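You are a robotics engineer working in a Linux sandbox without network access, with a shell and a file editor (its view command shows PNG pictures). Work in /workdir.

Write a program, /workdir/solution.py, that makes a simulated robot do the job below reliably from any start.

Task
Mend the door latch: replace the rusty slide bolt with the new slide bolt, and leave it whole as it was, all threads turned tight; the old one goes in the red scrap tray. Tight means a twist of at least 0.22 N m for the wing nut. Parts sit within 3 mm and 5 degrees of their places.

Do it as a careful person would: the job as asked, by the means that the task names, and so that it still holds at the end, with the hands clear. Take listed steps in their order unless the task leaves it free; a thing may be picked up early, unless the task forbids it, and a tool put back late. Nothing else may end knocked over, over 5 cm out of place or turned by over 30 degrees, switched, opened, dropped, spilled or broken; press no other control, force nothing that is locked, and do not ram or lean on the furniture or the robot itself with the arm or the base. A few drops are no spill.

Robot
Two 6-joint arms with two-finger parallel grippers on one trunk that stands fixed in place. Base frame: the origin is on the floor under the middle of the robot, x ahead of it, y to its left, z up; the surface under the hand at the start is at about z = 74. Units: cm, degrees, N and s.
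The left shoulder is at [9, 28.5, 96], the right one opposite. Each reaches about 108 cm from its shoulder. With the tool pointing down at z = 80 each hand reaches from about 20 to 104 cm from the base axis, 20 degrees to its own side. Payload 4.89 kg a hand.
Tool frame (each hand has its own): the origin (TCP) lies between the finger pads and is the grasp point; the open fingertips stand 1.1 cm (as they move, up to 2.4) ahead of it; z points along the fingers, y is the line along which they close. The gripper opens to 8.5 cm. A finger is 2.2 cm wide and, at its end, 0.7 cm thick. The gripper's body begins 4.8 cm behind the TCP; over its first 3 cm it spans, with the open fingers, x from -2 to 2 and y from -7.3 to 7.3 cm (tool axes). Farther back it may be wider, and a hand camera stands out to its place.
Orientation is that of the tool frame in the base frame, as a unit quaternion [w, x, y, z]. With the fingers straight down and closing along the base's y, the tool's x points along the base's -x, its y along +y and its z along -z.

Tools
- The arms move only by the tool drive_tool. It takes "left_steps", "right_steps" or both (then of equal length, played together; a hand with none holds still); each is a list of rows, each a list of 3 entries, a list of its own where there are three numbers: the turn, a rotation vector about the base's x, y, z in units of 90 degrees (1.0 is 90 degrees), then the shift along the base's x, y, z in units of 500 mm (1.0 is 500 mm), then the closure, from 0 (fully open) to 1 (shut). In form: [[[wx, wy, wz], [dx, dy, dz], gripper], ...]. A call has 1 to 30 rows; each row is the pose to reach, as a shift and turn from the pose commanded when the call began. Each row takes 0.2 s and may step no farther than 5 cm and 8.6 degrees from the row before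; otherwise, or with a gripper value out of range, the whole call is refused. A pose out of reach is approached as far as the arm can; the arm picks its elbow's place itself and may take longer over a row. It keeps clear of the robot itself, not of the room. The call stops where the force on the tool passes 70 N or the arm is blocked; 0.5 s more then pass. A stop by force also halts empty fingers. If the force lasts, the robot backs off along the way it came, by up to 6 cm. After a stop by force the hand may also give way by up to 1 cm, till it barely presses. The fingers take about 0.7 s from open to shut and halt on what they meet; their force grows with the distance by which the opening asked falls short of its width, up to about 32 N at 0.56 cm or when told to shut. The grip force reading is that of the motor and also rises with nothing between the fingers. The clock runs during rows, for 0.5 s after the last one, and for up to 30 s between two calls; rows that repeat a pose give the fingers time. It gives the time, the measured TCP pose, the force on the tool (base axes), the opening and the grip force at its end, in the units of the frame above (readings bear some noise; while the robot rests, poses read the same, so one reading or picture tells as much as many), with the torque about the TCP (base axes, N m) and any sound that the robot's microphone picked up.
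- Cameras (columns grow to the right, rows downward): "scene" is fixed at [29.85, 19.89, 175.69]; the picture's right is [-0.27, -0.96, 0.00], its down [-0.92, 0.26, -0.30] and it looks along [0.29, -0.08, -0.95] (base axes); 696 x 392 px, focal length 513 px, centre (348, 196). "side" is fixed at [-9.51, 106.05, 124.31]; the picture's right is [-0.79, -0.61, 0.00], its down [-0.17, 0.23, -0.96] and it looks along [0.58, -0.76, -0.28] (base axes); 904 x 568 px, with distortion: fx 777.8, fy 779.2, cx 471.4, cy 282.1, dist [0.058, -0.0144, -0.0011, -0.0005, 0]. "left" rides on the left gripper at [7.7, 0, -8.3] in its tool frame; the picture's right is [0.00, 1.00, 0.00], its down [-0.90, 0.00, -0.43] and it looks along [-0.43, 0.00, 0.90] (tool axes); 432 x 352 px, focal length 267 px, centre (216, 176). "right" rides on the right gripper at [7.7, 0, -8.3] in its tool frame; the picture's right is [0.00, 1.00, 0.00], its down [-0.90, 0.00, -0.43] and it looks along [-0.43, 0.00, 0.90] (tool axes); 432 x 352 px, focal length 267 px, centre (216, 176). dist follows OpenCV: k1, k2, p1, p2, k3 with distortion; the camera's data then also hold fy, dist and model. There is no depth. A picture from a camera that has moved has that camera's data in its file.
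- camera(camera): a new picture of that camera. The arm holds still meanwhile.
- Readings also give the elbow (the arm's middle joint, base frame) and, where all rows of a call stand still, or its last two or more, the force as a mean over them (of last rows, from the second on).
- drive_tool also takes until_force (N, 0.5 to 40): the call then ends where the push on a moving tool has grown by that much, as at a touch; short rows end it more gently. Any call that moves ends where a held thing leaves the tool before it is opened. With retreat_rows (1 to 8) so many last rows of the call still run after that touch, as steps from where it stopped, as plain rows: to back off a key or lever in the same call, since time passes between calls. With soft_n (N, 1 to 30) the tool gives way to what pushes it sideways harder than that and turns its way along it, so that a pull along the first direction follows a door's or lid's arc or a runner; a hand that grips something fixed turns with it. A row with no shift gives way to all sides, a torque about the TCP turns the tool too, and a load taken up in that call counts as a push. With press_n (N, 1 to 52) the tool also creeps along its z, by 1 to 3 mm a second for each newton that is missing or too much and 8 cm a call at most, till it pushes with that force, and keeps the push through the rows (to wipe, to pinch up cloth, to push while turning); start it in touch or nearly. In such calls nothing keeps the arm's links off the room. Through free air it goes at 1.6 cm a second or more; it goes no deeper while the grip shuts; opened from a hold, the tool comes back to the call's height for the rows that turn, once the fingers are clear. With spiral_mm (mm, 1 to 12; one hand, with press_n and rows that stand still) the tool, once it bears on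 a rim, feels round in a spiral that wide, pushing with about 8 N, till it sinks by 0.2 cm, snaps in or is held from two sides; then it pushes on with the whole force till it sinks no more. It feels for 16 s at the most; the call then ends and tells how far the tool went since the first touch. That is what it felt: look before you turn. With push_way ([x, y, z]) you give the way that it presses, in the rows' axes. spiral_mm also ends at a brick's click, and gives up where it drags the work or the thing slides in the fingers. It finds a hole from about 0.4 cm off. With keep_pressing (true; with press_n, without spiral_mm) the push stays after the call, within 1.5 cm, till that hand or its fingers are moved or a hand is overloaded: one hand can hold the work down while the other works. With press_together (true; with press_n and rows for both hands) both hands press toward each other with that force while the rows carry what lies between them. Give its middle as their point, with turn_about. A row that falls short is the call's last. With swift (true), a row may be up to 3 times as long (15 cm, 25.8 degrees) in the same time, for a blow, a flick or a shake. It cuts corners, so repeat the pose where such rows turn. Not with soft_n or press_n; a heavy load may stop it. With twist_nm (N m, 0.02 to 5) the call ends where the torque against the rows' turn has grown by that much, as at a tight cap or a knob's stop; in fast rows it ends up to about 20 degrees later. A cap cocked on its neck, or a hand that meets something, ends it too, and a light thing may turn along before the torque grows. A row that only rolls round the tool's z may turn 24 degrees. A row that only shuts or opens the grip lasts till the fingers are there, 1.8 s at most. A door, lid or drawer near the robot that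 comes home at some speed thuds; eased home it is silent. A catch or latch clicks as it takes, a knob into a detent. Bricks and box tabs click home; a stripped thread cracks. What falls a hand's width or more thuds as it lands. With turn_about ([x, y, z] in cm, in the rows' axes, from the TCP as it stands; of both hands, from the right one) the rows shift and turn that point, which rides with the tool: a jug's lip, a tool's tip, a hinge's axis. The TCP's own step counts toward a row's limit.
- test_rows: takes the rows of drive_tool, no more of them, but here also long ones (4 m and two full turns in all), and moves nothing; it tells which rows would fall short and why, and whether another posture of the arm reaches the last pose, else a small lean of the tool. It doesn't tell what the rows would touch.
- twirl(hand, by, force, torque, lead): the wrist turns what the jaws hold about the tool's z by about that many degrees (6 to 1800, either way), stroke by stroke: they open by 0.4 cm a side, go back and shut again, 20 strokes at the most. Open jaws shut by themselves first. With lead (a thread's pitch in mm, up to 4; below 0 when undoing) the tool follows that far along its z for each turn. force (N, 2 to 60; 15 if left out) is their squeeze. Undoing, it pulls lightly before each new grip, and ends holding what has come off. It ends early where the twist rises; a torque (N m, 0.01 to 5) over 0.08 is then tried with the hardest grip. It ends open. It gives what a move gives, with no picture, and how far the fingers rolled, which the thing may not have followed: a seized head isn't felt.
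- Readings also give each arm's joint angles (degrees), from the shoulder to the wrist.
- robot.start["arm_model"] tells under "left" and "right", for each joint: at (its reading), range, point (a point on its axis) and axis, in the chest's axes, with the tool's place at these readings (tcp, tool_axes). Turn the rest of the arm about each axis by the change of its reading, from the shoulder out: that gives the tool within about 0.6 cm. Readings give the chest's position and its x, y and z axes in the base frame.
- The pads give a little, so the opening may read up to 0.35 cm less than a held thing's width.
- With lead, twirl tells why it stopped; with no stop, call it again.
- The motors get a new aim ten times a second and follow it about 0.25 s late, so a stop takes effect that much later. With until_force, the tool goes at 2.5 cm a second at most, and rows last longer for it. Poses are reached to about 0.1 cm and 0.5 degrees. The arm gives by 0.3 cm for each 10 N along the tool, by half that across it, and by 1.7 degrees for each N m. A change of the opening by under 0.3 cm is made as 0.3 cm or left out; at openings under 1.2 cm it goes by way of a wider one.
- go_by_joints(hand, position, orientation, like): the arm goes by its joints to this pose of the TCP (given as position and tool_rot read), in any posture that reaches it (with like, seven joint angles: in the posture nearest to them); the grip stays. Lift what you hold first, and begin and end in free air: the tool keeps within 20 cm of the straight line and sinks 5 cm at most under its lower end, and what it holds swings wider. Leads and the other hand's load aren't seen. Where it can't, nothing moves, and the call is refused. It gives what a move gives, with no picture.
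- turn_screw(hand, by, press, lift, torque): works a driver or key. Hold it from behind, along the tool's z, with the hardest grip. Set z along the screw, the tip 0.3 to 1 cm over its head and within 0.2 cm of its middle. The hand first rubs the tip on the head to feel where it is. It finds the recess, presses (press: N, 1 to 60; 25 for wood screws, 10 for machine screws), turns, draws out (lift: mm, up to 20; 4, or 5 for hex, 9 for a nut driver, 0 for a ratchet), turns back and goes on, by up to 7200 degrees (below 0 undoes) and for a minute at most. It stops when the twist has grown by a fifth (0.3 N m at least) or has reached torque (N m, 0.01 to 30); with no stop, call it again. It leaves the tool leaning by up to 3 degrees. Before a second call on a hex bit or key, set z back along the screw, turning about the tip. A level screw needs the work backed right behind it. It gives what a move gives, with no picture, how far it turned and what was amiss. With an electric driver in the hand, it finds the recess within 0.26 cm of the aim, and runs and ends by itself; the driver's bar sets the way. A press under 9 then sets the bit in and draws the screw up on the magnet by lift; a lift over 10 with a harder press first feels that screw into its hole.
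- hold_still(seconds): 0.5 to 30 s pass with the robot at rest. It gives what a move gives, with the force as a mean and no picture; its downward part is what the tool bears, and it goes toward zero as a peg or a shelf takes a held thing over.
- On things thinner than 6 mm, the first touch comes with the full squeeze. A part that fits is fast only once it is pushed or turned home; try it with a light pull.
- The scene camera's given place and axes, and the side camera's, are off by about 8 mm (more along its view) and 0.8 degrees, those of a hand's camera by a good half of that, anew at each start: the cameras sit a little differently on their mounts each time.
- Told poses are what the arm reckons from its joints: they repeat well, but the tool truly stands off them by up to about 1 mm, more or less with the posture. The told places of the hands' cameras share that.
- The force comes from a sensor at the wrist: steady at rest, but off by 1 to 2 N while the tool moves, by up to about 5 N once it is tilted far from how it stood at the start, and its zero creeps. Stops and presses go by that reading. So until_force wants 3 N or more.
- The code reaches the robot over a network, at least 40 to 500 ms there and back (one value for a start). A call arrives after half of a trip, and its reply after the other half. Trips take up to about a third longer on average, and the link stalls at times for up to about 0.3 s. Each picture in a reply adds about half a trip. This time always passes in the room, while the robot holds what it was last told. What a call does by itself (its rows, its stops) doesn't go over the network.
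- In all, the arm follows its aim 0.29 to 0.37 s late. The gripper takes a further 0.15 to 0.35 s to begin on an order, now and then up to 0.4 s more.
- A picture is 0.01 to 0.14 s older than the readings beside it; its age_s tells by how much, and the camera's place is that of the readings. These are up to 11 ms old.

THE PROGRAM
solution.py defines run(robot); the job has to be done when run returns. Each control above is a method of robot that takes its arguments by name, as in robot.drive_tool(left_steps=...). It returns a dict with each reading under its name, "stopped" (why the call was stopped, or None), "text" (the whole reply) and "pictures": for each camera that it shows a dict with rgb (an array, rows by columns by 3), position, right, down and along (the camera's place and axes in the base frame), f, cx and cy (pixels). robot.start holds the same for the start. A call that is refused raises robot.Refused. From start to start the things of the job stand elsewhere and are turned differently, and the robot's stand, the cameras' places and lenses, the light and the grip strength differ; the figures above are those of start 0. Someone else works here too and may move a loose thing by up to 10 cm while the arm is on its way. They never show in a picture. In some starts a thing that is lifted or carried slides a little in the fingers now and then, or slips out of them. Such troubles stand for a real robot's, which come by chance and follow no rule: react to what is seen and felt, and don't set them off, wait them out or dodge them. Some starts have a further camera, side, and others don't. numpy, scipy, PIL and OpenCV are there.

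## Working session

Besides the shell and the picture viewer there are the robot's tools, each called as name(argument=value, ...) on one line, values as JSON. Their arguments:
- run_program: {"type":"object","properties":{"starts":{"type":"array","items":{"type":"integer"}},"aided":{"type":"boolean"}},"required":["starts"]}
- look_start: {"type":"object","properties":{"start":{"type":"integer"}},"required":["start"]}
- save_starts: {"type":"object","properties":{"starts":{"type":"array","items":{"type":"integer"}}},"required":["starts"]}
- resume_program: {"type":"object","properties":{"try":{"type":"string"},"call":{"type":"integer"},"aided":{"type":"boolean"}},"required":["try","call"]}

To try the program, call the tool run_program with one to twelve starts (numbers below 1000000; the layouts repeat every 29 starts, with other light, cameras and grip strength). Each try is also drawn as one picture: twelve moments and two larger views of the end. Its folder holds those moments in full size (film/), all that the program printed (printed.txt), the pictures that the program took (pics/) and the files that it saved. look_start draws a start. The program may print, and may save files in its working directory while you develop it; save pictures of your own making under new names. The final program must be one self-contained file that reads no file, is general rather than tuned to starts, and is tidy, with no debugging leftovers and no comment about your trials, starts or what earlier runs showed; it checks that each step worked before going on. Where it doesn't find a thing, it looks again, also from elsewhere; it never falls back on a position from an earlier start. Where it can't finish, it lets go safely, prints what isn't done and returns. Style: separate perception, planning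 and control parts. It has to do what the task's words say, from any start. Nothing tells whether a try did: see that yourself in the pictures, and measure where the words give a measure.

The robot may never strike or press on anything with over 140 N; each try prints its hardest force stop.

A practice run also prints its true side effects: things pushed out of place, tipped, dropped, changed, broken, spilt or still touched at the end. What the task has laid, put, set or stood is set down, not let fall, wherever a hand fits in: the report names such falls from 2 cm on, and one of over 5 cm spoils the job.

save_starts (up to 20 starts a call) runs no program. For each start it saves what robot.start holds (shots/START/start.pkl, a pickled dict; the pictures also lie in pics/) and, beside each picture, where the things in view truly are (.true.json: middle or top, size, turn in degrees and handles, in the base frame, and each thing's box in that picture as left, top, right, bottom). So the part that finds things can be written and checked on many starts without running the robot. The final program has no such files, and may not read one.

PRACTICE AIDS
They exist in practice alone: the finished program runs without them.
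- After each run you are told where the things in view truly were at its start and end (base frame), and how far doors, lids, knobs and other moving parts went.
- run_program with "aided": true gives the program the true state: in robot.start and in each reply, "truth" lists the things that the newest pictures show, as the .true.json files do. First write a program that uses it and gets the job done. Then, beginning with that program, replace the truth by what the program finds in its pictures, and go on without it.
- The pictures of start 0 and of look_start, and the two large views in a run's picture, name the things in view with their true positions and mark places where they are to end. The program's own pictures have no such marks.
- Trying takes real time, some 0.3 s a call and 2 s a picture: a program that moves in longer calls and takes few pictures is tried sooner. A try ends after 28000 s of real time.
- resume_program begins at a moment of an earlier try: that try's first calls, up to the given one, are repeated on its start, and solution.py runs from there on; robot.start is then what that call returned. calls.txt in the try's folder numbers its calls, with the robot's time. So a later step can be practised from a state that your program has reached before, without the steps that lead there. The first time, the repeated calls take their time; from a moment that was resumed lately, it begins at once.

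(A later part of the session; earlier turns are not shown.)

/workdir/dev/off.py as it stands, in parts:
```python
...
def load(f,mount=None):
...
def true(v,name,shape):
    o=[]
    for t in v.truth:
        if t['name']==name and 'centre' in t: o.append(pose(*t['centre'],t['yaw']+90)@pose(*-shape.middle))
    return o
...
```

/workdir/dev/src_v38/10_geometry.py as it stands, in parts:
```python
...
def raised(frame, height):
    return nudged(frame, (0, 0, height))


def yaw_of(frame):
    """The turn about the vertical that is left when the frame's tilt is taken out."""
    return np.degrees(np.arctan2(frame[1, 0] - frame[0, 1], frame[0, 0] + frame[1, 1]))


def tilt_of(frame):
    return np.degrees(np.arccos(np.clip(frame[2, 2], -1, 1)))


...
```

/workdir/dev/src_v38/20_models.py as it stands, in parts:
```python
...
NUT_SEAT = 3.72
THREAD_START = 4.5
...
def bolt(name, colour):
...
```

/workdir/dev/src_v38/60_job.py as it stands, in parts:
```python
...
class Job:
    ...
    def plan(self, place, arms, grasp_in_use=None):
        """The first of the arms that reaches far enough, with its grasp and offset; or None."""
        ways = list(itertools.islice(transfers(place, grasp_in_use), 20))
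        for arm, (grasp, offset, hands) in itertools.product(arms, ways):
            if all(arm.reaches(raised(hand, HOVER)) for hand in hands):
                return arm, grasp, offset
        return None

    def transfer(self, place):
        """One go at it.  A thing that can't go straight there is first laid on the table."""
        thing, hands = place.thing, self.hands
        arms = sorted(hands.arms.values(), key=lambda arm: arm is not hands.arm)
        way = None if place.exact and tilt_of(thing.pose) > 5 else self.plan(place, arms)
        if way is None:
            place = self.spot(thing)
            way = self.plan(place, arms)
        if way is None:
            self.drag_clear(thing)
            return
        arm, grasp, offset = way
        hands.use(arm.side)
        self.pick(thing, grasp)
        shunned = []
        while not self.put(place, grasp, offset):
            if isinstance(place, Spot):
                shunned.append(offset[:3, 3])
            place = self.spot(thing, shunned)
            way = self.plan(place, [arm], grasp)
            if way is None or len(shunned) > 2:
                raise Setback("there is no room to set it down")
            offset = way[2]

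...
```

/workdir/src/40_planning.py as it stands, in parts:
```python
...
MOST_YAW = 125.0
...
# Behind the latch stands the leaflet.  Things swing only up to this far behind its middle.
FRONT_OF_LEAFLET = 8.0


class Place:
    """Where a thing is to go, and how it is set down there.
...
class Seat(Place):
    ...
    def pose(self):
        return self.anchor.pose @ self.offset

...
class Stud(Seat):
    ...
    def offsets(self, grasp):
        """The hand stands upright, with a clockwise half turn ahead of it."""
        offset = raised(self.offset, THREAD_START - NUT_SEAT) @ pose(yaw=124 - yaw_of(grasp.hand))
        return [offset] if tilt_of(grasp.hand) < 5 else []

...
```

View /workdir/v/swap726.png

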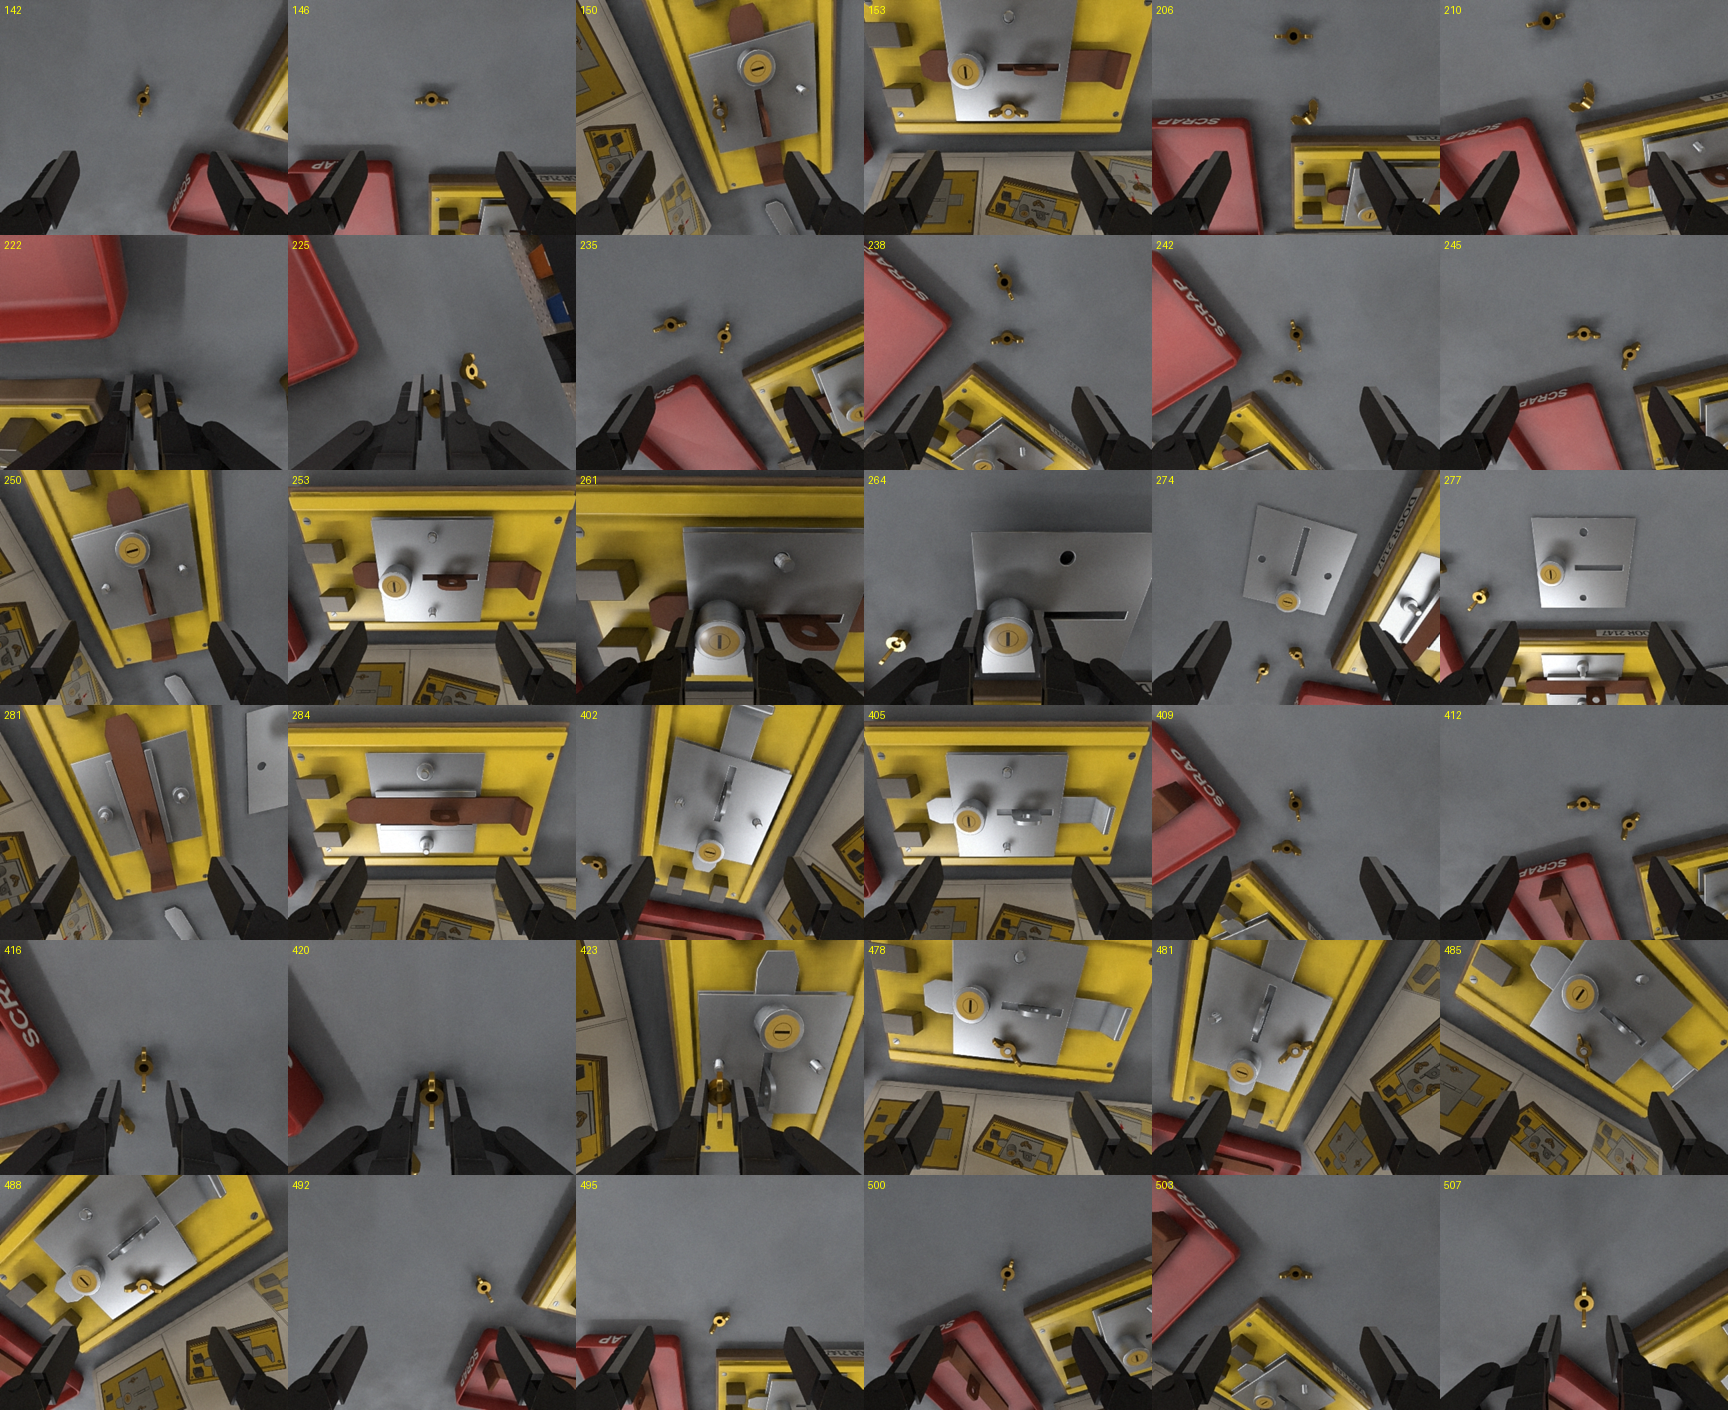

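```bash
cd /workdir; sed -n '/^def search/,/^def recognise/p' src/30_perception.py; sed -n '/^class Thing/,$p' src/20_models.py
```

```text
def search(views, thing, others, centre, radius, cell, height=0.0, leans=None, yaws=None, keep=8):
    """Rough poses of a thing near a place, best first.

    Each lean is tried at each yaw, all over a square round the centre, with the
    thing's lowest point anywhere from the table up to the given height.
    """
    shape, rise = thing.shape, 0.5
    yaws = yaws or range(0, thing.period, 5 if shape.radius > 5 else 15)
    templates = [template(thing, lean) for lean in leans or [np.eye(4)]]
    half, rim = int(radius / cell), int(shape.radius / cell) + 2
    axis = np.arange(-half - rim, half + rim + 1) * cell
    grid = np.stack(np.meshgrid(axis + centre[0], axis + centre[1], [0.0], indexing="ij"), -1)
    size, layers = 2 * half + 1, int(height / rise) + 1
    tallest = max(points[:, 2].max() for _, points, _ in templates)
    levels = TABLE + rise * np.arange(layers + int(tallest / rise) + 1)
    volume = evidence_volume(views, thing, others, grid[:, :, 0], levels)

    found = []
    for (frame, points, tangents), yaw in itertools.product(templates, yaws):
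        channels = np.full(len(points), DIRECTIONS)
        channels[:len(tangents)] = direction_of(*transform(pose(yaw=yaw), tangents).T[:2])
        cells = np.rint(transform(pose(yaw=yaw), points) / (cell, cell, rise)).astype(int)
        score = np.zeros((layers, size, size), np.uint16)
        for channel, (i, j, k) in zip(channels, (cells + (rim, rim, 0)).tolist()):
            score += volume[channel, k:k + layers, i:i + size, j:j + size]
        for _ in range(2):
            k, i, j = np.unravel_index(score.argmax(), score.shape)
            foot = pose(*grid[i + rim, j + rim, 0, :2], levels[k], yaw)
            found.append((int(score[k, i, j]), foot @ frame))
            score[:, max(i - rim, 0):i + rim, max(j - rim, 0):j + rim] = 0

    best = []
    for _, place in sorted(found, key=lambda entry: -entry[0]):
        if all(distance(place, other) > 1 or angle_between(place, other) > 12 for other in best):
            best.append(place)
            if len(best) == keep:
                break
    return best


def possible(thing, place, others):
    """Whether a thing can be there: not sunk into the table or another thing, nor on its twin."""
    points, middle = transform(place, thing.shape.points), transform(place, thing.shape.middle)
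    for other in others:
        twin = other.shape.radius == thing.shape.radius
        sunk = other.shape.contains(transform(inverse(other.pose), points), 0.25)
        if sunk.mean() > 0.08 or (twin and np.linalg.norm(other.middle - middle) < 1):
            return False
    return points[:, 2].min() > TABLE - 0.8


def fits(views, thing, starts, others, *how):
    """The support and the pose of each possible fit from the starts."""
    places = [fit(views, thing, start, others, *how) for start in starts]
    return [(support(views, thing, place, others), place) for place in places
            if possible(thing, place, others)]


def best_fit(*problem):
    return max(fits(*problem), key=lambda entry: entry[0], default=(0.0, None))


def recognise(views, thing, kit, centre, expected=None):
class Thing:
    """A thing of the job, and where it is.

    `seat` is its height above the table on the latch, `period` the turn after which it looks
    the same, and `leans` are the ways in which it may lie after a fall.  Where none of its
    `grasps` fits, it can be gripped between the two points of one of its `pinches`.  `misses`
    are hand poses that failed to grip it, and `drags` are points to which it was to be drawn.
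    """

    def __init__(self, name, shape, colour, coloured_points,
                 grasps=(), leans=(), pinches=(), seat=0.0, period=360):
        self.name, self.shape, self.seat, self.period = name, shape, seat, period
        self.colour, self.coloured_points = colour, coloured_points
        self.grasps, self.leans, self.pinches = list(grasps), list(leans), np.array(pinches, float)
        self.pose, self.stud = None, None
        self.misses, self.drags = [], []

    @property
    def middle(self):
        return transform(self.pose, self.shape.middle)

    @property
    def on_stud(self):
        return self.stud is not None and self.stud.carries()

    def misses_like(self, hand):
        return sum(distance(hand, miss) < 0.6 and angle_between(hand, miss) < 12
                   for miss in self.misses)


def bolt(name, colour):
    leans = [pose(roll=roll) @ pose(pitch=pitch)
             for roll in both_ways(7, 14, 21, 35) for pitch in both_ways(15, 30, 55, 90)]
    pinches = [((-0.2, LUG_Y, 3.0), (0.2, LUG_Y, 3.0))]
    for y in (-1.7, 4.2):
        pinches += [((-1.58, y, 0.3), (1.58, y, 0.3))]
        pinches += [((x, y, 0), (x, y, 0.64)) for x in (0, -1.0, 1.0)]
    grasps = upright_grasps((0, LUG_Y, 2.9), 0.4, (90, -90), (10, 20, 30))
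    return Thing(name, bolt_shape(), colour, patch((-0.9, 0.9), (-8, -6, -4, -2, 4.5, 6.5), 0.64),
                 grasps, leans, pinches, BOLT_SEAT)


def tab_grasp():
    """A bolt's tab can be gripped with the cover on, but is too far out to lift it by."""
    return Grasp(pose(0, 9.4, 3.6), (0, 9.4, 2.4), 0.65)


def cover():
    leans = [pose(pitch=pitch, roll=roll)
             for pitch, roll in itertools.product(both_ways(12, 24, 36), repeat=2)]
    grasps = upright_grasps((0, CYLINDER_Y, 1.7), 3.2, range(0, 360, 30), (15, 30), 20)
    return Thing("cover", Shape(*cover_parts()), "brass", ring(circle(0, CYLINDER_Y, 0.8, 8), 2.72),
                 grasps, leans, seat=COVER_SEAT)


def wing_nut():
    brass = np.vstack([patch((-0.6, 0.6), (0,), 0.85), patch((0,), (-1.4, 1.4), 1.4)])
    leans = [pose(pitch=pitch) @ pose(yaw=spin)
             for pitch in both_ways(30, 60, 90, 122, 160)[1:] for spin in both_ways(20, 50) + [90]]
    pinches = [((0, -2.03, 1.5), (0, 2.03, 1.5)), ((-0.83, 0, 0.7), (0.83, 0, 0.7)),
               ((0, 0, 0), (0, 0, 1.95))]
    for side in (-1, 1):
        pinches += [((-0.16, side * 1.6, 1.6), (0.16, side * 1.6, 1.6)),
                    ((0, side * 1.92, 1.07), (0, side * 1.1, 1.88))]
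    grasps = upright_grasps((0, 0, 1.52), 1.67, (90, -90), (20,))
    return Thing("wing nut", nut_shape(), "brass", brass, grasps, leans, pinches, NUT_SEAT, 180)


class Kit:
    """All things of the job."""

    def __init__(self):
        paint = patch((-6, -4.5, 4.5, 6), (-8, 7.5, 10, 12.5), 2.3)
        self.shut_latch = Thing("latch", shut_latch_shape(), "yellow", paint)
        self.board = Thing("latch", Shape(*board_parts(), spacing=0.6), "yellow", paint)
        self.cover, self.nuts = cover(), [wing_nut(), wing_nut()]
        self.old_bolt, self.new_bolt = bolt("rusty bolt", "rust"), bolt("new bolt", "grey")
        self.tray = Thing("scrap tray", tray_shape(), "red",
                          patch((-11, -4, 4, 11), (-5.5, 5.5), TRAY_FLOOR), period=180)
        self.leaflet = Thing("leaflet", leaflet_shape(), "cream",
                             patch((0.5,), np.linspace(-20, 20, 12), 1.0))

    def besides(self, thing=None):
        """The other things whose places are known."""
        things = [self.board, self.cover, self.old_bolt, self.new_bolt, self.tray, self.leaflet,
                  *self.nuts]
        return [other for other in things if other is not thing and other.pose is not None]

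    def levels_for(self, thing, point):
        """The heights at which a thing can lie flat there: on the ground, or in its seat."""
        in_tray = thing is not self.tray and self.tray.pose is not None and np.all(
            np.abs(transform(inverse(self.tray.pose), point)[:2]) < TRAY_HALF_SIZE)
        return TABLE + np.array([TRAY_FLOOR * in_tray, thing.seat])


class Terrain:
    """How high the known things stand, each widened by a margin."""

    CELL = 0.2
    CORNER = np.array([0.0, -80.0])
    SIZE = np.array([600, 800])

    def __init__(self, things, margin):
        heights = np.full(self.SIZE, TABLE, np.float32)
        for thing in things:
            points = transform(thing.pose, thing.shape.surface)
            np.maximum.at(heights, self.cells(points), points[:, 2])
        width = 2 * round(margin / self.CELL) + 1
        self.heights = cv2.dilate(
            heights, cv2.getStructuringElement(cv2.MORPH_ELLIPSE, (width, width)))

    def cells(self, points):
        index = np.rint((points[:, :2] - self.CORNER) / self.CELL).astype(int)
        return tuple(np.clip(index, 0, self.SIZE - 1).T)

    def headroom(self, shape, place):
        """How far a shape at that place could sink before it touches."""
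        points = transform(place, shape.surface)
        return (points[:, 2] - self.heights[self.cells(points)]).min()
```

```bash
cd /workdir; cat dev/tumble.py; cat dev/shove.py; grep -n "MOST_YAW" src/*.py; python3 - <<'E'
import json,glob
S=set()
for f in sorted(glob.glob('shots/*/pics/000_scene.true.json')):
    for t in json.load(open(f)):
        if t['name']=='latch cover': S.add((tuple(t['centre'][:2]),t['yaw']))
print(sorted(S))
E
```

```text
# ---- practice only: tumble a nut near the latch again and again, to exercise the recovery ----
def _tumble(self):
    kit, hands, nut = self.kit, self.hands, self.kit.nuts[0]
    rng = np.random.default_rng(int(abs(hands.robot.start["left_position"][0]) * 1000) + _SEED)
    self.bring(self.spot(nut))
    while _S["clock"] < _UNTIL:
        place = self.spot(nut)
        try:
            flip = rng.choice([-1, 1])
            for g in [Grasp(pose(0, 0, 1.5, yaw, 28 * flip) @ pose(z=1.7), (0, 0, 1.5), 4.1) for yaw in (0, 180)]:
                if abs(yaw_of(nut.pose @ g.hand)) <= 90: break
            self.pick(nut, g); arm = hands.arm
            p = np.array([-3.8, -7.8]) + rng.normal(0, 1.0, 2) if rng.random() < 0.5 else rng.uniform((-6, -10), (3, 8))
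            hand = pose(*transform(kit.board.pose, (*p, 14)), rng.uniform(-100, 100), -flip * rng.uniform(30, 42))
            terrain = Terrain(kit.besides(nut), 1.0)
            low = raised(hand, max(0.8 - terrain.headroom(nut.shape, hand @ self.held), 0.5 - terrain.headroom(gripper_shape(5.5, True), hand)))
            hands.travel(low, SHUT); nut.pose = arm.hand @ self.held; self.held = None
            arm.set_opening(5.5); arm.move(raised(arm.aim, 5))
            _log("INJECT", _sh(inverse(kit.board.pose) @ nut.pose))
        except Setback as e:
            _log("harness setback", e); self.let_go()
        t = _S["clock"]
        self.bring(self.spot(nut))
        _log("RECOVERED in %.0f s" % (_S["clock"] - t))
    raise Failure("harness done")
Job.steps = lambda self: [("survey", self.finder.survey), ("tumble", lambda: _tumble(self))]
_trace(Job, "drag_clear", lambda r, s, th: "DRAG")
_SEED, _UNTIL = 2, 900


# ---- practice only: displace the covered bolt, and let the program set it back ----
def _shove(self):
    kit = self.kit
    kit.new_bolt, kit.old_bolt = kit.old_bolt, kit.new_bolt
    for dy in (1.2, -1.3, 0.45, -0.4):
        self.hands.use_for(kit.board.pose[1, 3]); self.finder.locate(kit.new_bolt)
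        self.slide(Seat(kit, kit.new_bolt, pose(0, BOLT_Y + dy, BOLT_SEAT))); self.let_go()
        _log("INJECT", dy)
        t = _S["clock"]; self.set_new_bolt()
        print("dy", dy, "%.0f s" % (_S["clock"] - t), _sh(inverse(kit.board.pose) @ kit.new_bolt.pose))
Job.steps = lambda self: [("survey", self.finder.survey), ("shove", lambda: _shove(self))]
src/40_planning.py:9:MOST_YAW = 125.0
src/40_planning.py:157:            if tilt_of(hand) > MOST_LEAN or abs(yaw_of(hand)) > MOST_YAW:
src/40_planning.py:193:            if all(abs(yaw_of(hand)) <= MOST_YAW and tilt_of(hand) <= MOST_LEAN for hand in hands):
src/60_job.py:222:        self.grip_again(yaw + 180 if yaw + 180 < MOST_YAW else yaw)Traceback (most recent call last):
  File "<stdin>", line 5, in <module>
TypeError: string indices must be integers, not 'str'
```

```bash
cd /workdir; python3 - <<'E'
import re
p='src/40_planning.py'; s=open(p).read()
s=s.replace("MOST_YAW = 125.0\n","MOST_YAW = 130.0\n")
s=s.replace("""FRONT_OF_LEAFLET = 8.0
""","""FRONT_OF_LEAFLET = 8.0
# A nut put on with the hand at this yaw to the latch comes tight with its wings along the bolt.
CATCH_YAW = 127.0
""")
old=s[s.index('        """The hand stands upright, with a clockwise half turn ahead of it."""'):s.index("        return [offset] if tilt_of(grasp.hand) < 5")]
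s=s.replace(old,'''        """The hand stands upright, with a long clockwise turn ahead of it."""
        yaw = min(CATCH_YAW, MOST_YAW - 1 - yaw_of(self.anchor.pose)) - yaw_of(grasp.hand)
        offset = raised(self.offset, THREAD_START - NUT_SEAT) @ pose(yaw=yaw)
''')
open(p,'w').write(s)
p='src/60_job.py'; s=open(p).read()
old='''        way = None if place.exact and tilt_of(thing.pose) > 5 else self.plan(place, arms)
'''
assert old in s
s=s.replace(old,'''        to_table = isinstance(place, Spot) or (place.exact and tilt_of(thing.pose) > 5)
        way = None if to_table else self.plan(place, arms)
''')
open(p,'w').write(s)
E
diff -r dev/src_v38 src; dev/mk.sh
```

```text
diff -r dev/src_v38/40_planning.py src/40_planning.py
9c9
< MOST_YAW = 125.0
---
> MOST_YAW = 130.0
12a13,14
> # A nut put on with the hand at this yaw to the latch comes tight with its wings along the bolt.
> CATCH_YAW = 127.0
73,74c75,77
<         """The hand stands upright, with a clockwise half turn ahead of it."""
<         offset = raised(self.offset, THREAD_START - NUT_SEAT) @ pose(yaw=90 - yaw_of(grasp.hand))
---
>         """The hand stands upright, with a long clockwise turn ahead of it."""
>         yaw = min(CATCH_YAW, MOST_YAW - 1 - yaw_of(self.anchor.pose)) - yaw_of(grasp.hand)
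>         offset = raised(self.offset, THREAD_START - NUT_SEAT) @ pose(yaw=yaw)
diff -r dev/src_v38/60_job.py src/60_job.py
370c370,371
<         way = None if place.exact and tilt_of(thing.pose) > 5 else self.plan(place, arms)
---
>         to_table = isinstance(place, Spot) or (place.exact and tilt_of(thing.pose) > 5)
>         way = None if to_table else self.plan(place, arms)
1887 solution.py
```

run_program(starts=[726,725,703,709,711,719,723,704,705,707,715,721], aided=true)

```text
start 726: the program ran to its end; ended at 1069 s after 518 calls; force stops 0; side effects: none; picture: runs/040_start726/film.png
truly, at the start (base frame, cm): new slide bolt middle [73.1, 25.3, 76.0], turned -78.0 degrees; latch cover middle [74.5, -5.0, 78.7], turned -90.0 degrees; wing nut middle [70.1, -5.0, 78.8], turned -90.0 degrees; wing nut middle [78.9, -5.0, 78.8], turned -90.0 degrees; rusty slide bolt middle [74.5, -4.2, 78.6], turned -90.0 degrees; red scrap tray top [75.5, -32.5, 74.4], turned -90.0 degrees; red scrap tray middle [75.5, -32.5, 75.5], turned -90.0 degrees
truly, at the end (base frame, cm): new slide bolt middle [74.5, -4.2, 78.6], turned -90.0 degrees; latch cover middle [74.5, -5.0, 78.7], turned -90.0 degrees; wing nut middle [70.1, -5.0, 78.8], turned 90.0 degrees; wing nut middle [78.9, -5.0, 78.8], turned -95.0 degrees; rusty slide bolt middle [75.3, -32.4, 76.4], turned 0.0 degrees; red scrap tray top [75.5, -32.5, 74.4], turned -90.0 degrees
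cover: it is no longer where it was
The latch is mended.
calls 518 clock 1069.2 pics 93

start 725: the program ran to its end; ended at 911 s after 514 calls; force stops 0; side effects: none; picture: runs/040_start725/film.png
truly, at the start (base frame, cm): new slide bolt middle [57.8, 30.5, 76.0], turned -159.0 degrees; latch cover middle [69.5, 10.0, 78.7], turned -90.0 degrees; wing nut middle [65.1, 10.0, 78.8], turned -90.0 degrees; wing nut middle [73.9, 10.0, 78.8], turned -90.0 degrees; rusty slide bolt middle [69.5, 10.8, 78.6], turned -90.0 degrees; red scrap tray top [70.5, -17.5, 74.4], turned -90.0 degrees; red scrap tray middle [70.5, -17.5, 75.5], turned -90.0 degrees; leaflet middle [92.7, 14.8, 87.3], turned -93.0 degrees
truly, at the end (base frame, cm): new slide bolt middle [69.5, 10.7, 78.6], turned -90.0 degrees; latch cover middle [69.5, 10.0, 78.7], turned -90.0 degrees; wing nut middle [65.1, 10.0, 78.8], turned 79.0 degrees; wing nut middle [73.9, 10.0, 78.8], turned 90.0 degrees; rusty slide bolt middle [70.8, -17.4, 76.4], turned 0.0 degrees; red scrap tray top [70.5, -17.5, 74.4], turned -90.0 degrees
The latch is mended.
calls 514 clock 911.1 pics 88

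start 703: the program ran to its end; ended at 1018 s after 534 calls; force stops 0; side effects: none; picture: runs/040_start703/film.png
truly, at the start (base frame, cm): new slide bolt middle [60.8, 23.2, 76.0], turned -167.0 degrees; latch cover middle [69.5, 5.0, 78.7], turned -90.0 degrees; wing nut middle [65.1, 5.0, 78.8], turned -90.0 degrees; wing nut middle [73.9, 5.0, 78.8], turned -90.0 degrees; rusty slide bolt middle [69.5, 5.8, 78.6], turned -90.0 degrees; red scrap tray top [70.5, -22.5, 74.4], turned -90.0 degrees; red scrap tray middle [70.5, -22.5, 75.5], turned -90.0 degrees
truly, at the end (base frame, cm): new slide bolt middle [69.5, 5.7, 78.6], turned -90.0 degrees; latch cover middle [69.5, 5.0, 78.7], turned -90.0 degrees; wing nut middle [65.1, 5.0, 78.8], turned -87.0 degrees; wing nut middle [73.9, 5.0, 78.8], turned 89.0 degrees; rusty slide bolt middle [70.7, -22.3, 76.4], turned 0.0 degrees; red scrap tray top [70.5, -22.5, 74.4], turned -90.0 degrees
wing nut: it slipped in the fingers
cover: it slipped in the fingers
The latch is mended.
calls 534 clock 1018.4 pics 98

start 709: the program ran to its end; ended at 1057 s after 506 calls; force stops 0; side effects: none; picture: runs/040_start709/film.png
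truly, at the start (base frame, cm): new slide bolt middle [62.2, 26.6, 76.0], turned 144.0 degrees; latch cover middle [69.5, -5.0, 78.7], turned -90.0 degrees; wing nut middle [65.1, -5.0, 78.8], turned -90.0 degrees; wing nut middle [73.9, -5.0, 78.8], turned -90.0 degrees; rusty slide bolt middle [69.5, -4.2, 78.6], turned -90.0 degrees; red scrap tray top [70.5, -32.5, 74.4], turned -90.0 degrees; leaflet middle [92.0, 6.2, 87.3], turned -81.0 degrees; red scrap tray middle [70.5, -32.5, 75.5], turned -90.0 degrees
truly, at the end (base frame, cm): new slide bolt middle [69.6, -4.4, 78.6], turned -90.0 degrees; latch cover middle [69.5, -5.0, 78.7], turned -90.0 degrees; wing nut middle [65.1, -5.0, 78.8], turned -91.0 degrees; wing nut middle [73.9, -5.0, 78.8], turned 87.0 degrees; rusty slide bolt middle [70.3, -32.4, 76.4], turned 0.0 degrees; red scrap tray top [70.5, -32.5, 74.4], turned -90.0 degrees
The latch is mended.
calls 506 clock 1056.5 pics 86

start 711: the program ran to its end; ended at 960 s after 517 calls; force stops 0; side effects: none; picture: runs/040_start711/film.png
truly, at the start (base frame, cm): new slide bolt middle [46.8, 9.2, 76.0], turned -40.0 degrees; latch cover middle [74.5, -10.0, 78.7], turned -90.0 degrees; wing nut middle [70.1, -10.0, 78.8], turned -90.0 degrees; wing nut middle [78.9, -10.0, 78.8], turned -90.0 degrees; rusty slide bolt middle [74.5, -9.2, 78.6], turned -90.0 degrees; red scrap tray top [75.5, -37.5, 74.4], turned -90.0 degrees; red scrap tray middle [75.5, -37.5, 75.5], turned -90.0 degrees; leaflet middle [97.0, 0.5, 87.3], turned -92.0 degrees
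truly, at the end (base frame, cm): new slide bolt middle [74.5, -9.3, 78.6], turned -90.0 degrees; latch cover middle [74.5, -10.0, 78.7], turned -90.0 degrees; wing nut middle [70.1, -10.0, 78.8], turned -88.0 degrees; wing nut middle [78.9, -10.0, 78.8], turned -90.0 degrees; rusty slide bolt middle [75.4, -37.4, 76.4], turned 0.0 degrees; red scrap tray top [75.5, -37.5, 74.4], turned -90.0 degrees
cover: it slipped in the fingers
The latch is mended.
calls 517 clock 960.3 pics 94

start 719: the program ran to its end; ended at 1205 s after 530 calls; force stops 0; side effects: none; picture: runs/040_start719/film.png
truly, at the start (base frame, cm): new slide bolt middle [54.0, 26.0, 76.0], turned 80.0 degrees; latch cover middle [69.5, 0.0, 78.7], turned -90.0 degrees; wing nut middle [65.1, 0.0, 78.8], turned -90.0 degrees; wing nut middle [73.9, 0.0, 78.8], turned -90.0 degrees; rusty slide bolt middle [69.5, 0.8, 78.6], turned -90.0 degrees; red scrap tray top [70.5, -27.5, 74.4], turned -90.0 degrees; red scrap tray middle [70.5, -27.5, 75.5], turned -90.0 degrees; leaflet middle [92.3, 8.3, 87.3], turned -86.0 degrees
truly, at the end (base frame, cm): new slide bolt middle [69.5, 0.7, 78.6], turned -91.0 degrees; latch cover middle [69.5, 0.0, 78.7], turned -90.0 degrees; wing nut middle [65.1, 0.0, 78.8], turned 106.0 degrees; wing nut middle [73.9, 0.0, 78.8], turned -90.0 degrees; rusty slide bolt middle [70.7, -27.5, 76.4], turned 180.0 degrees; red scrap tray top [70.5, -27.5, 74.4], turned -90.0 degrees
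The latch is mended.
calls 530 clock 1205.0 pics 95

start 723: the program ran to its end; ended at 1003 s after 511 calls; force stops 0; side effects: none; picture: runs/040_start723/film.png
truly, at the start (base frame, cm): new slide bolt middle [54.6, 16.6, 76.0], turned -159.0 degrees; latch cover middle [69.5, -5.0, 78.7], turned -90.0 degrees; wing nut middle [65.1, -5.0, 78.8], turned -90.0 degrees; wing nut middle [73.9, -5.0, 78.8], turned -90.0 degrees; rusty slide bolt middle [69.5, -4.2, 78.6], turned -90.0 degrees; red scrap tray top [70.5, -32.5, 74.4], turned -90.0 degrees; red scrap tray middle [70.5, -32.5, 75.5], turned -90.0 degrees
truly, at the end (base frame, cm): new slide bolt middle [69.5, -4.2, 78.6], turned -90.0 degrees; latch cover middle [69.4, -5.0, 78.7], turned -90.0 degrees; wing nut middle [65.1, -5.0, 78.8], turned 87.0 degrees; wing nut middle [73.9, -5.0, 78.8], turned 86.0 degrees; rusty slide bolt middle [70.8, -32.4, 76.4], turned 0.0 degrees; red scrap tray top [70.5, -32.5, 74.4], turned -90.0 degrees
The latch is mended.
calls 511 clock 1003.3 pics 91

start 704: the program ran to its end; ended at 927 s after 518 calls; force stops 0; side effects: none; picture: runs/040_start704/film.png
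truly, at the start (base frame, cm): new slide bolt middle [70.8, 34.5, 76.0], turned -8.0 degrees; latch cover middle [69.5, 5.0, 78.7], turned -90.0 degrees; wing nut middle [65.1, 5.0, 78.8], turned -90.0 degrees; wing nut middle [73.9, 5.0, 78.8], turned -90.0 degrees; rusty slide bolt middle [69.5, 5.8, 78.6], turned -90.0 degrees; red scrap tray top [70.5, -22.5, 74.4], turned -90.0 degrees; red scrap tray middle [70.5, -22.5, 75.5], turned -90.0 degrees; leaflet middle [93.9, 9.6, 87.3], turned -86.0 degrees
truly, at the end (base frame, cm): new slide bolt middle [69.5, 5.8, 78.6], turned -90.0 degrees; latch cover middle [69.4, 5.0, 78.7], turned -90.0 degrees; wing nut middle [65.1, 5.0, 78.8], turned 92.0 degrees; wing nut middle [73.9, 5.0, 78.8], turned -89.0 degrees; rusty slide bolt middle [70.7, -22.3, 76.4], turned 0.0 degrees; red scrap tray top [70.5, -22.5, 74.4], turned -90.0 degrees
new bolt: it is no longer where it was
The latch is mended.
calls 518 clock 927.1 pics 95

start 705: the program ran to its end; ended at 892 s after 491 calls; force stops 0; side effects: none; picture: runs/040_start705/film.png
truly, at the start (base frame, cm): new slide bolt middle [61.8, 21.7, 76.0], turned -106.0 degrees; latch cover middle [74.5, -5.0, 78.7], turned -90.0 degrees; wing nut middle [70.1, -5.0, 78.8], turned -90.0 degrees; wing nut middle [78.9, -5.0, 78.8], turned -90.0 degrees; rusty slide bolt middle [74.5, -4.2, 78.6], turned -90.0 degrees; red scrap tray top [75.5, -32.5, 74.4], turned -90.0 degrees; red scrap tray middle [75.5, -32.5, 75.5], turned -90.0 degrees
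truly, at the end (base frame, cm): new slide bolt middle [74.5, -4.3, 78.6], turned -90.0 degrees; latch cover middle [74.5, -4.9, 78.7], turned -90.0 degrees; wing nut middle [70.1, -5.0, 78.8], turned 90.0 degrees; wing nut middle [78.9, -5.0, 78.8], turned -87.0 degrees; rusty slide bolt middle [75.8, -32.4, 76.4], turned 0.0 degrees; red scrap tray top [75.5, -32.5, 74.4], turned -90.0 degrees
The latch is mended.
calls 491 clock 892.1 pics 86

start 707: the program ran to its end; ended at 907 s after 515 calls; force stops 0; side effects: none; picture: runs/040_start707/film.png
truly, at the start (base frame, cm): new slide bolt middle [67.6, 31.0, 76.0], turned 39.0 degrees; latch cover middle [79.5, 10.0, 78.7], turned -90.0 degrees; wing nut middle [75.1, 10.0, 78.8], turned -90.0 degrees; wing nut middle [83.9, 10.0, 78.8], turned -90.0 degrees; rusty slide bolt middle [79.5, 10.8, 78.6], turned -90.0 degrees; red scrap tray top [80.5, -17.5, 74.4], turned -90.0 degrees; red scrap tray middle [80.5, -17.5, 75.5], turned -90.0 degrees
truly, at the end (base frame, cm): new slide bolt middle [79.5, 10.7, 78.6], turned -90.0 degrees; latch cover middle [79.5, 10.0, 78.7], turned -90.0 degrees; wing nut middle [75.1, 10.0, 78.8], turned 89.0 degrees; wing nut middle [83.9, 10.0, 78.8], turned -89.0 degrees; rusty slide bolt middle [80.4, -17.3, 76.4], turned 0.0 degrees; red scrap tray top [80.5, -17.5, 74.4], turned -90.0 degrees
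The latch is mended.
calls 515 clock 906.6 pics 92

start 715: the program ran to its end; ended at 939 s after 491 calls; force stops 0; side effects: none; picture: runs/040_start715/film.png
truly, at the start (base frame, cm): new slide bolt middle [90.7, 35.3, 76.0], turned -41.0 degrees; latch cover middle [74.5, 5.0, 78.7], turned -90.0 degrees; wing nut middle [70.1, 5.0, 78.8], turned -90.0 degrees; wing nut middle [78.9, 5.0, 78.8], turned -90.0 degrees; rusty slide bolt middle [74.5, 5.8, 78.6], turned -90.0 degrees; red scrap tray top [75.5, -22.5, 74.4], turned -90.0 degrees; red scrap tray middle [75.5, -22.5, 75.5], turned -90.0 degrees; leaflet middle [100.9, -2.1, 87.3], turned -91.0 degrees
truly, at the end (base frame, cm): new slide bolt middle [74.5, 5.8, 78.6], turned -90.0 degrees; latch cover middle [74.5, 5.0, 78.7], turned -90.0 degrees; wing nut middle [70.1, 5.0, 78.8], turned 93.0 degrees; wing nut middle [78.9, 5.0, 78.8], turned 92.0 degrees; rusty slide bolt middle [75.3, -22.4, 76.4], turned -180.0 degrees; red scrap tray top [75.5, -22.5, 74.4], turned -90.0 degrees
The latch is mended.
calls 491 clock 938.6 pics 88

start 721: the program ran to its end; ended at 996 s after 500 calls; force stops 0; side effects: none; picture: runs/040_start721/film.png
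truly, at the start (base frame, cm): new slide bolt middle [69.6, 39.6, 76.0], turned 30.0 degrees; latch cover middle [74.5, 0.0, 78.7], turned -90.0 degrees; wing nut middle [70.1, 0.0, 78.8], turned -90.0 degrees; wing nut middle [78.9, 0.0, 78.8], turned -90.0 degrees; rusty slide bolt middle [74.5, 0.8, 78.6], turned -90.0 degrees; red scrap tray top [75.5, -27.5, 74.4], turned -90.0 degrees; red scrap tray middle [75.5, -27.5, 75.5], turned -90.0 degrees
truly, at the end (base frame, cm): new slide bolt middle [74.5, 0.8, 78.6], turned -90.0 degrees; latch cover middle [74.5, 0.0, 78.7], turned -90.0 degrees; wing nut middle [70.1, 0.0, 78.8], turned 91.0 degrees; wing nut middle [78.9, 0.0, 78.8], turned 89.0 degrees; rusty slide bolt middle [75.4, -27.4, 76.4], turned 0.0 degrees; red scrap tray top [75.5, -27.5, 74.4], turned -90.0 degrees
The latch is mended.
calls 500 clock 995.7 pics 92
```

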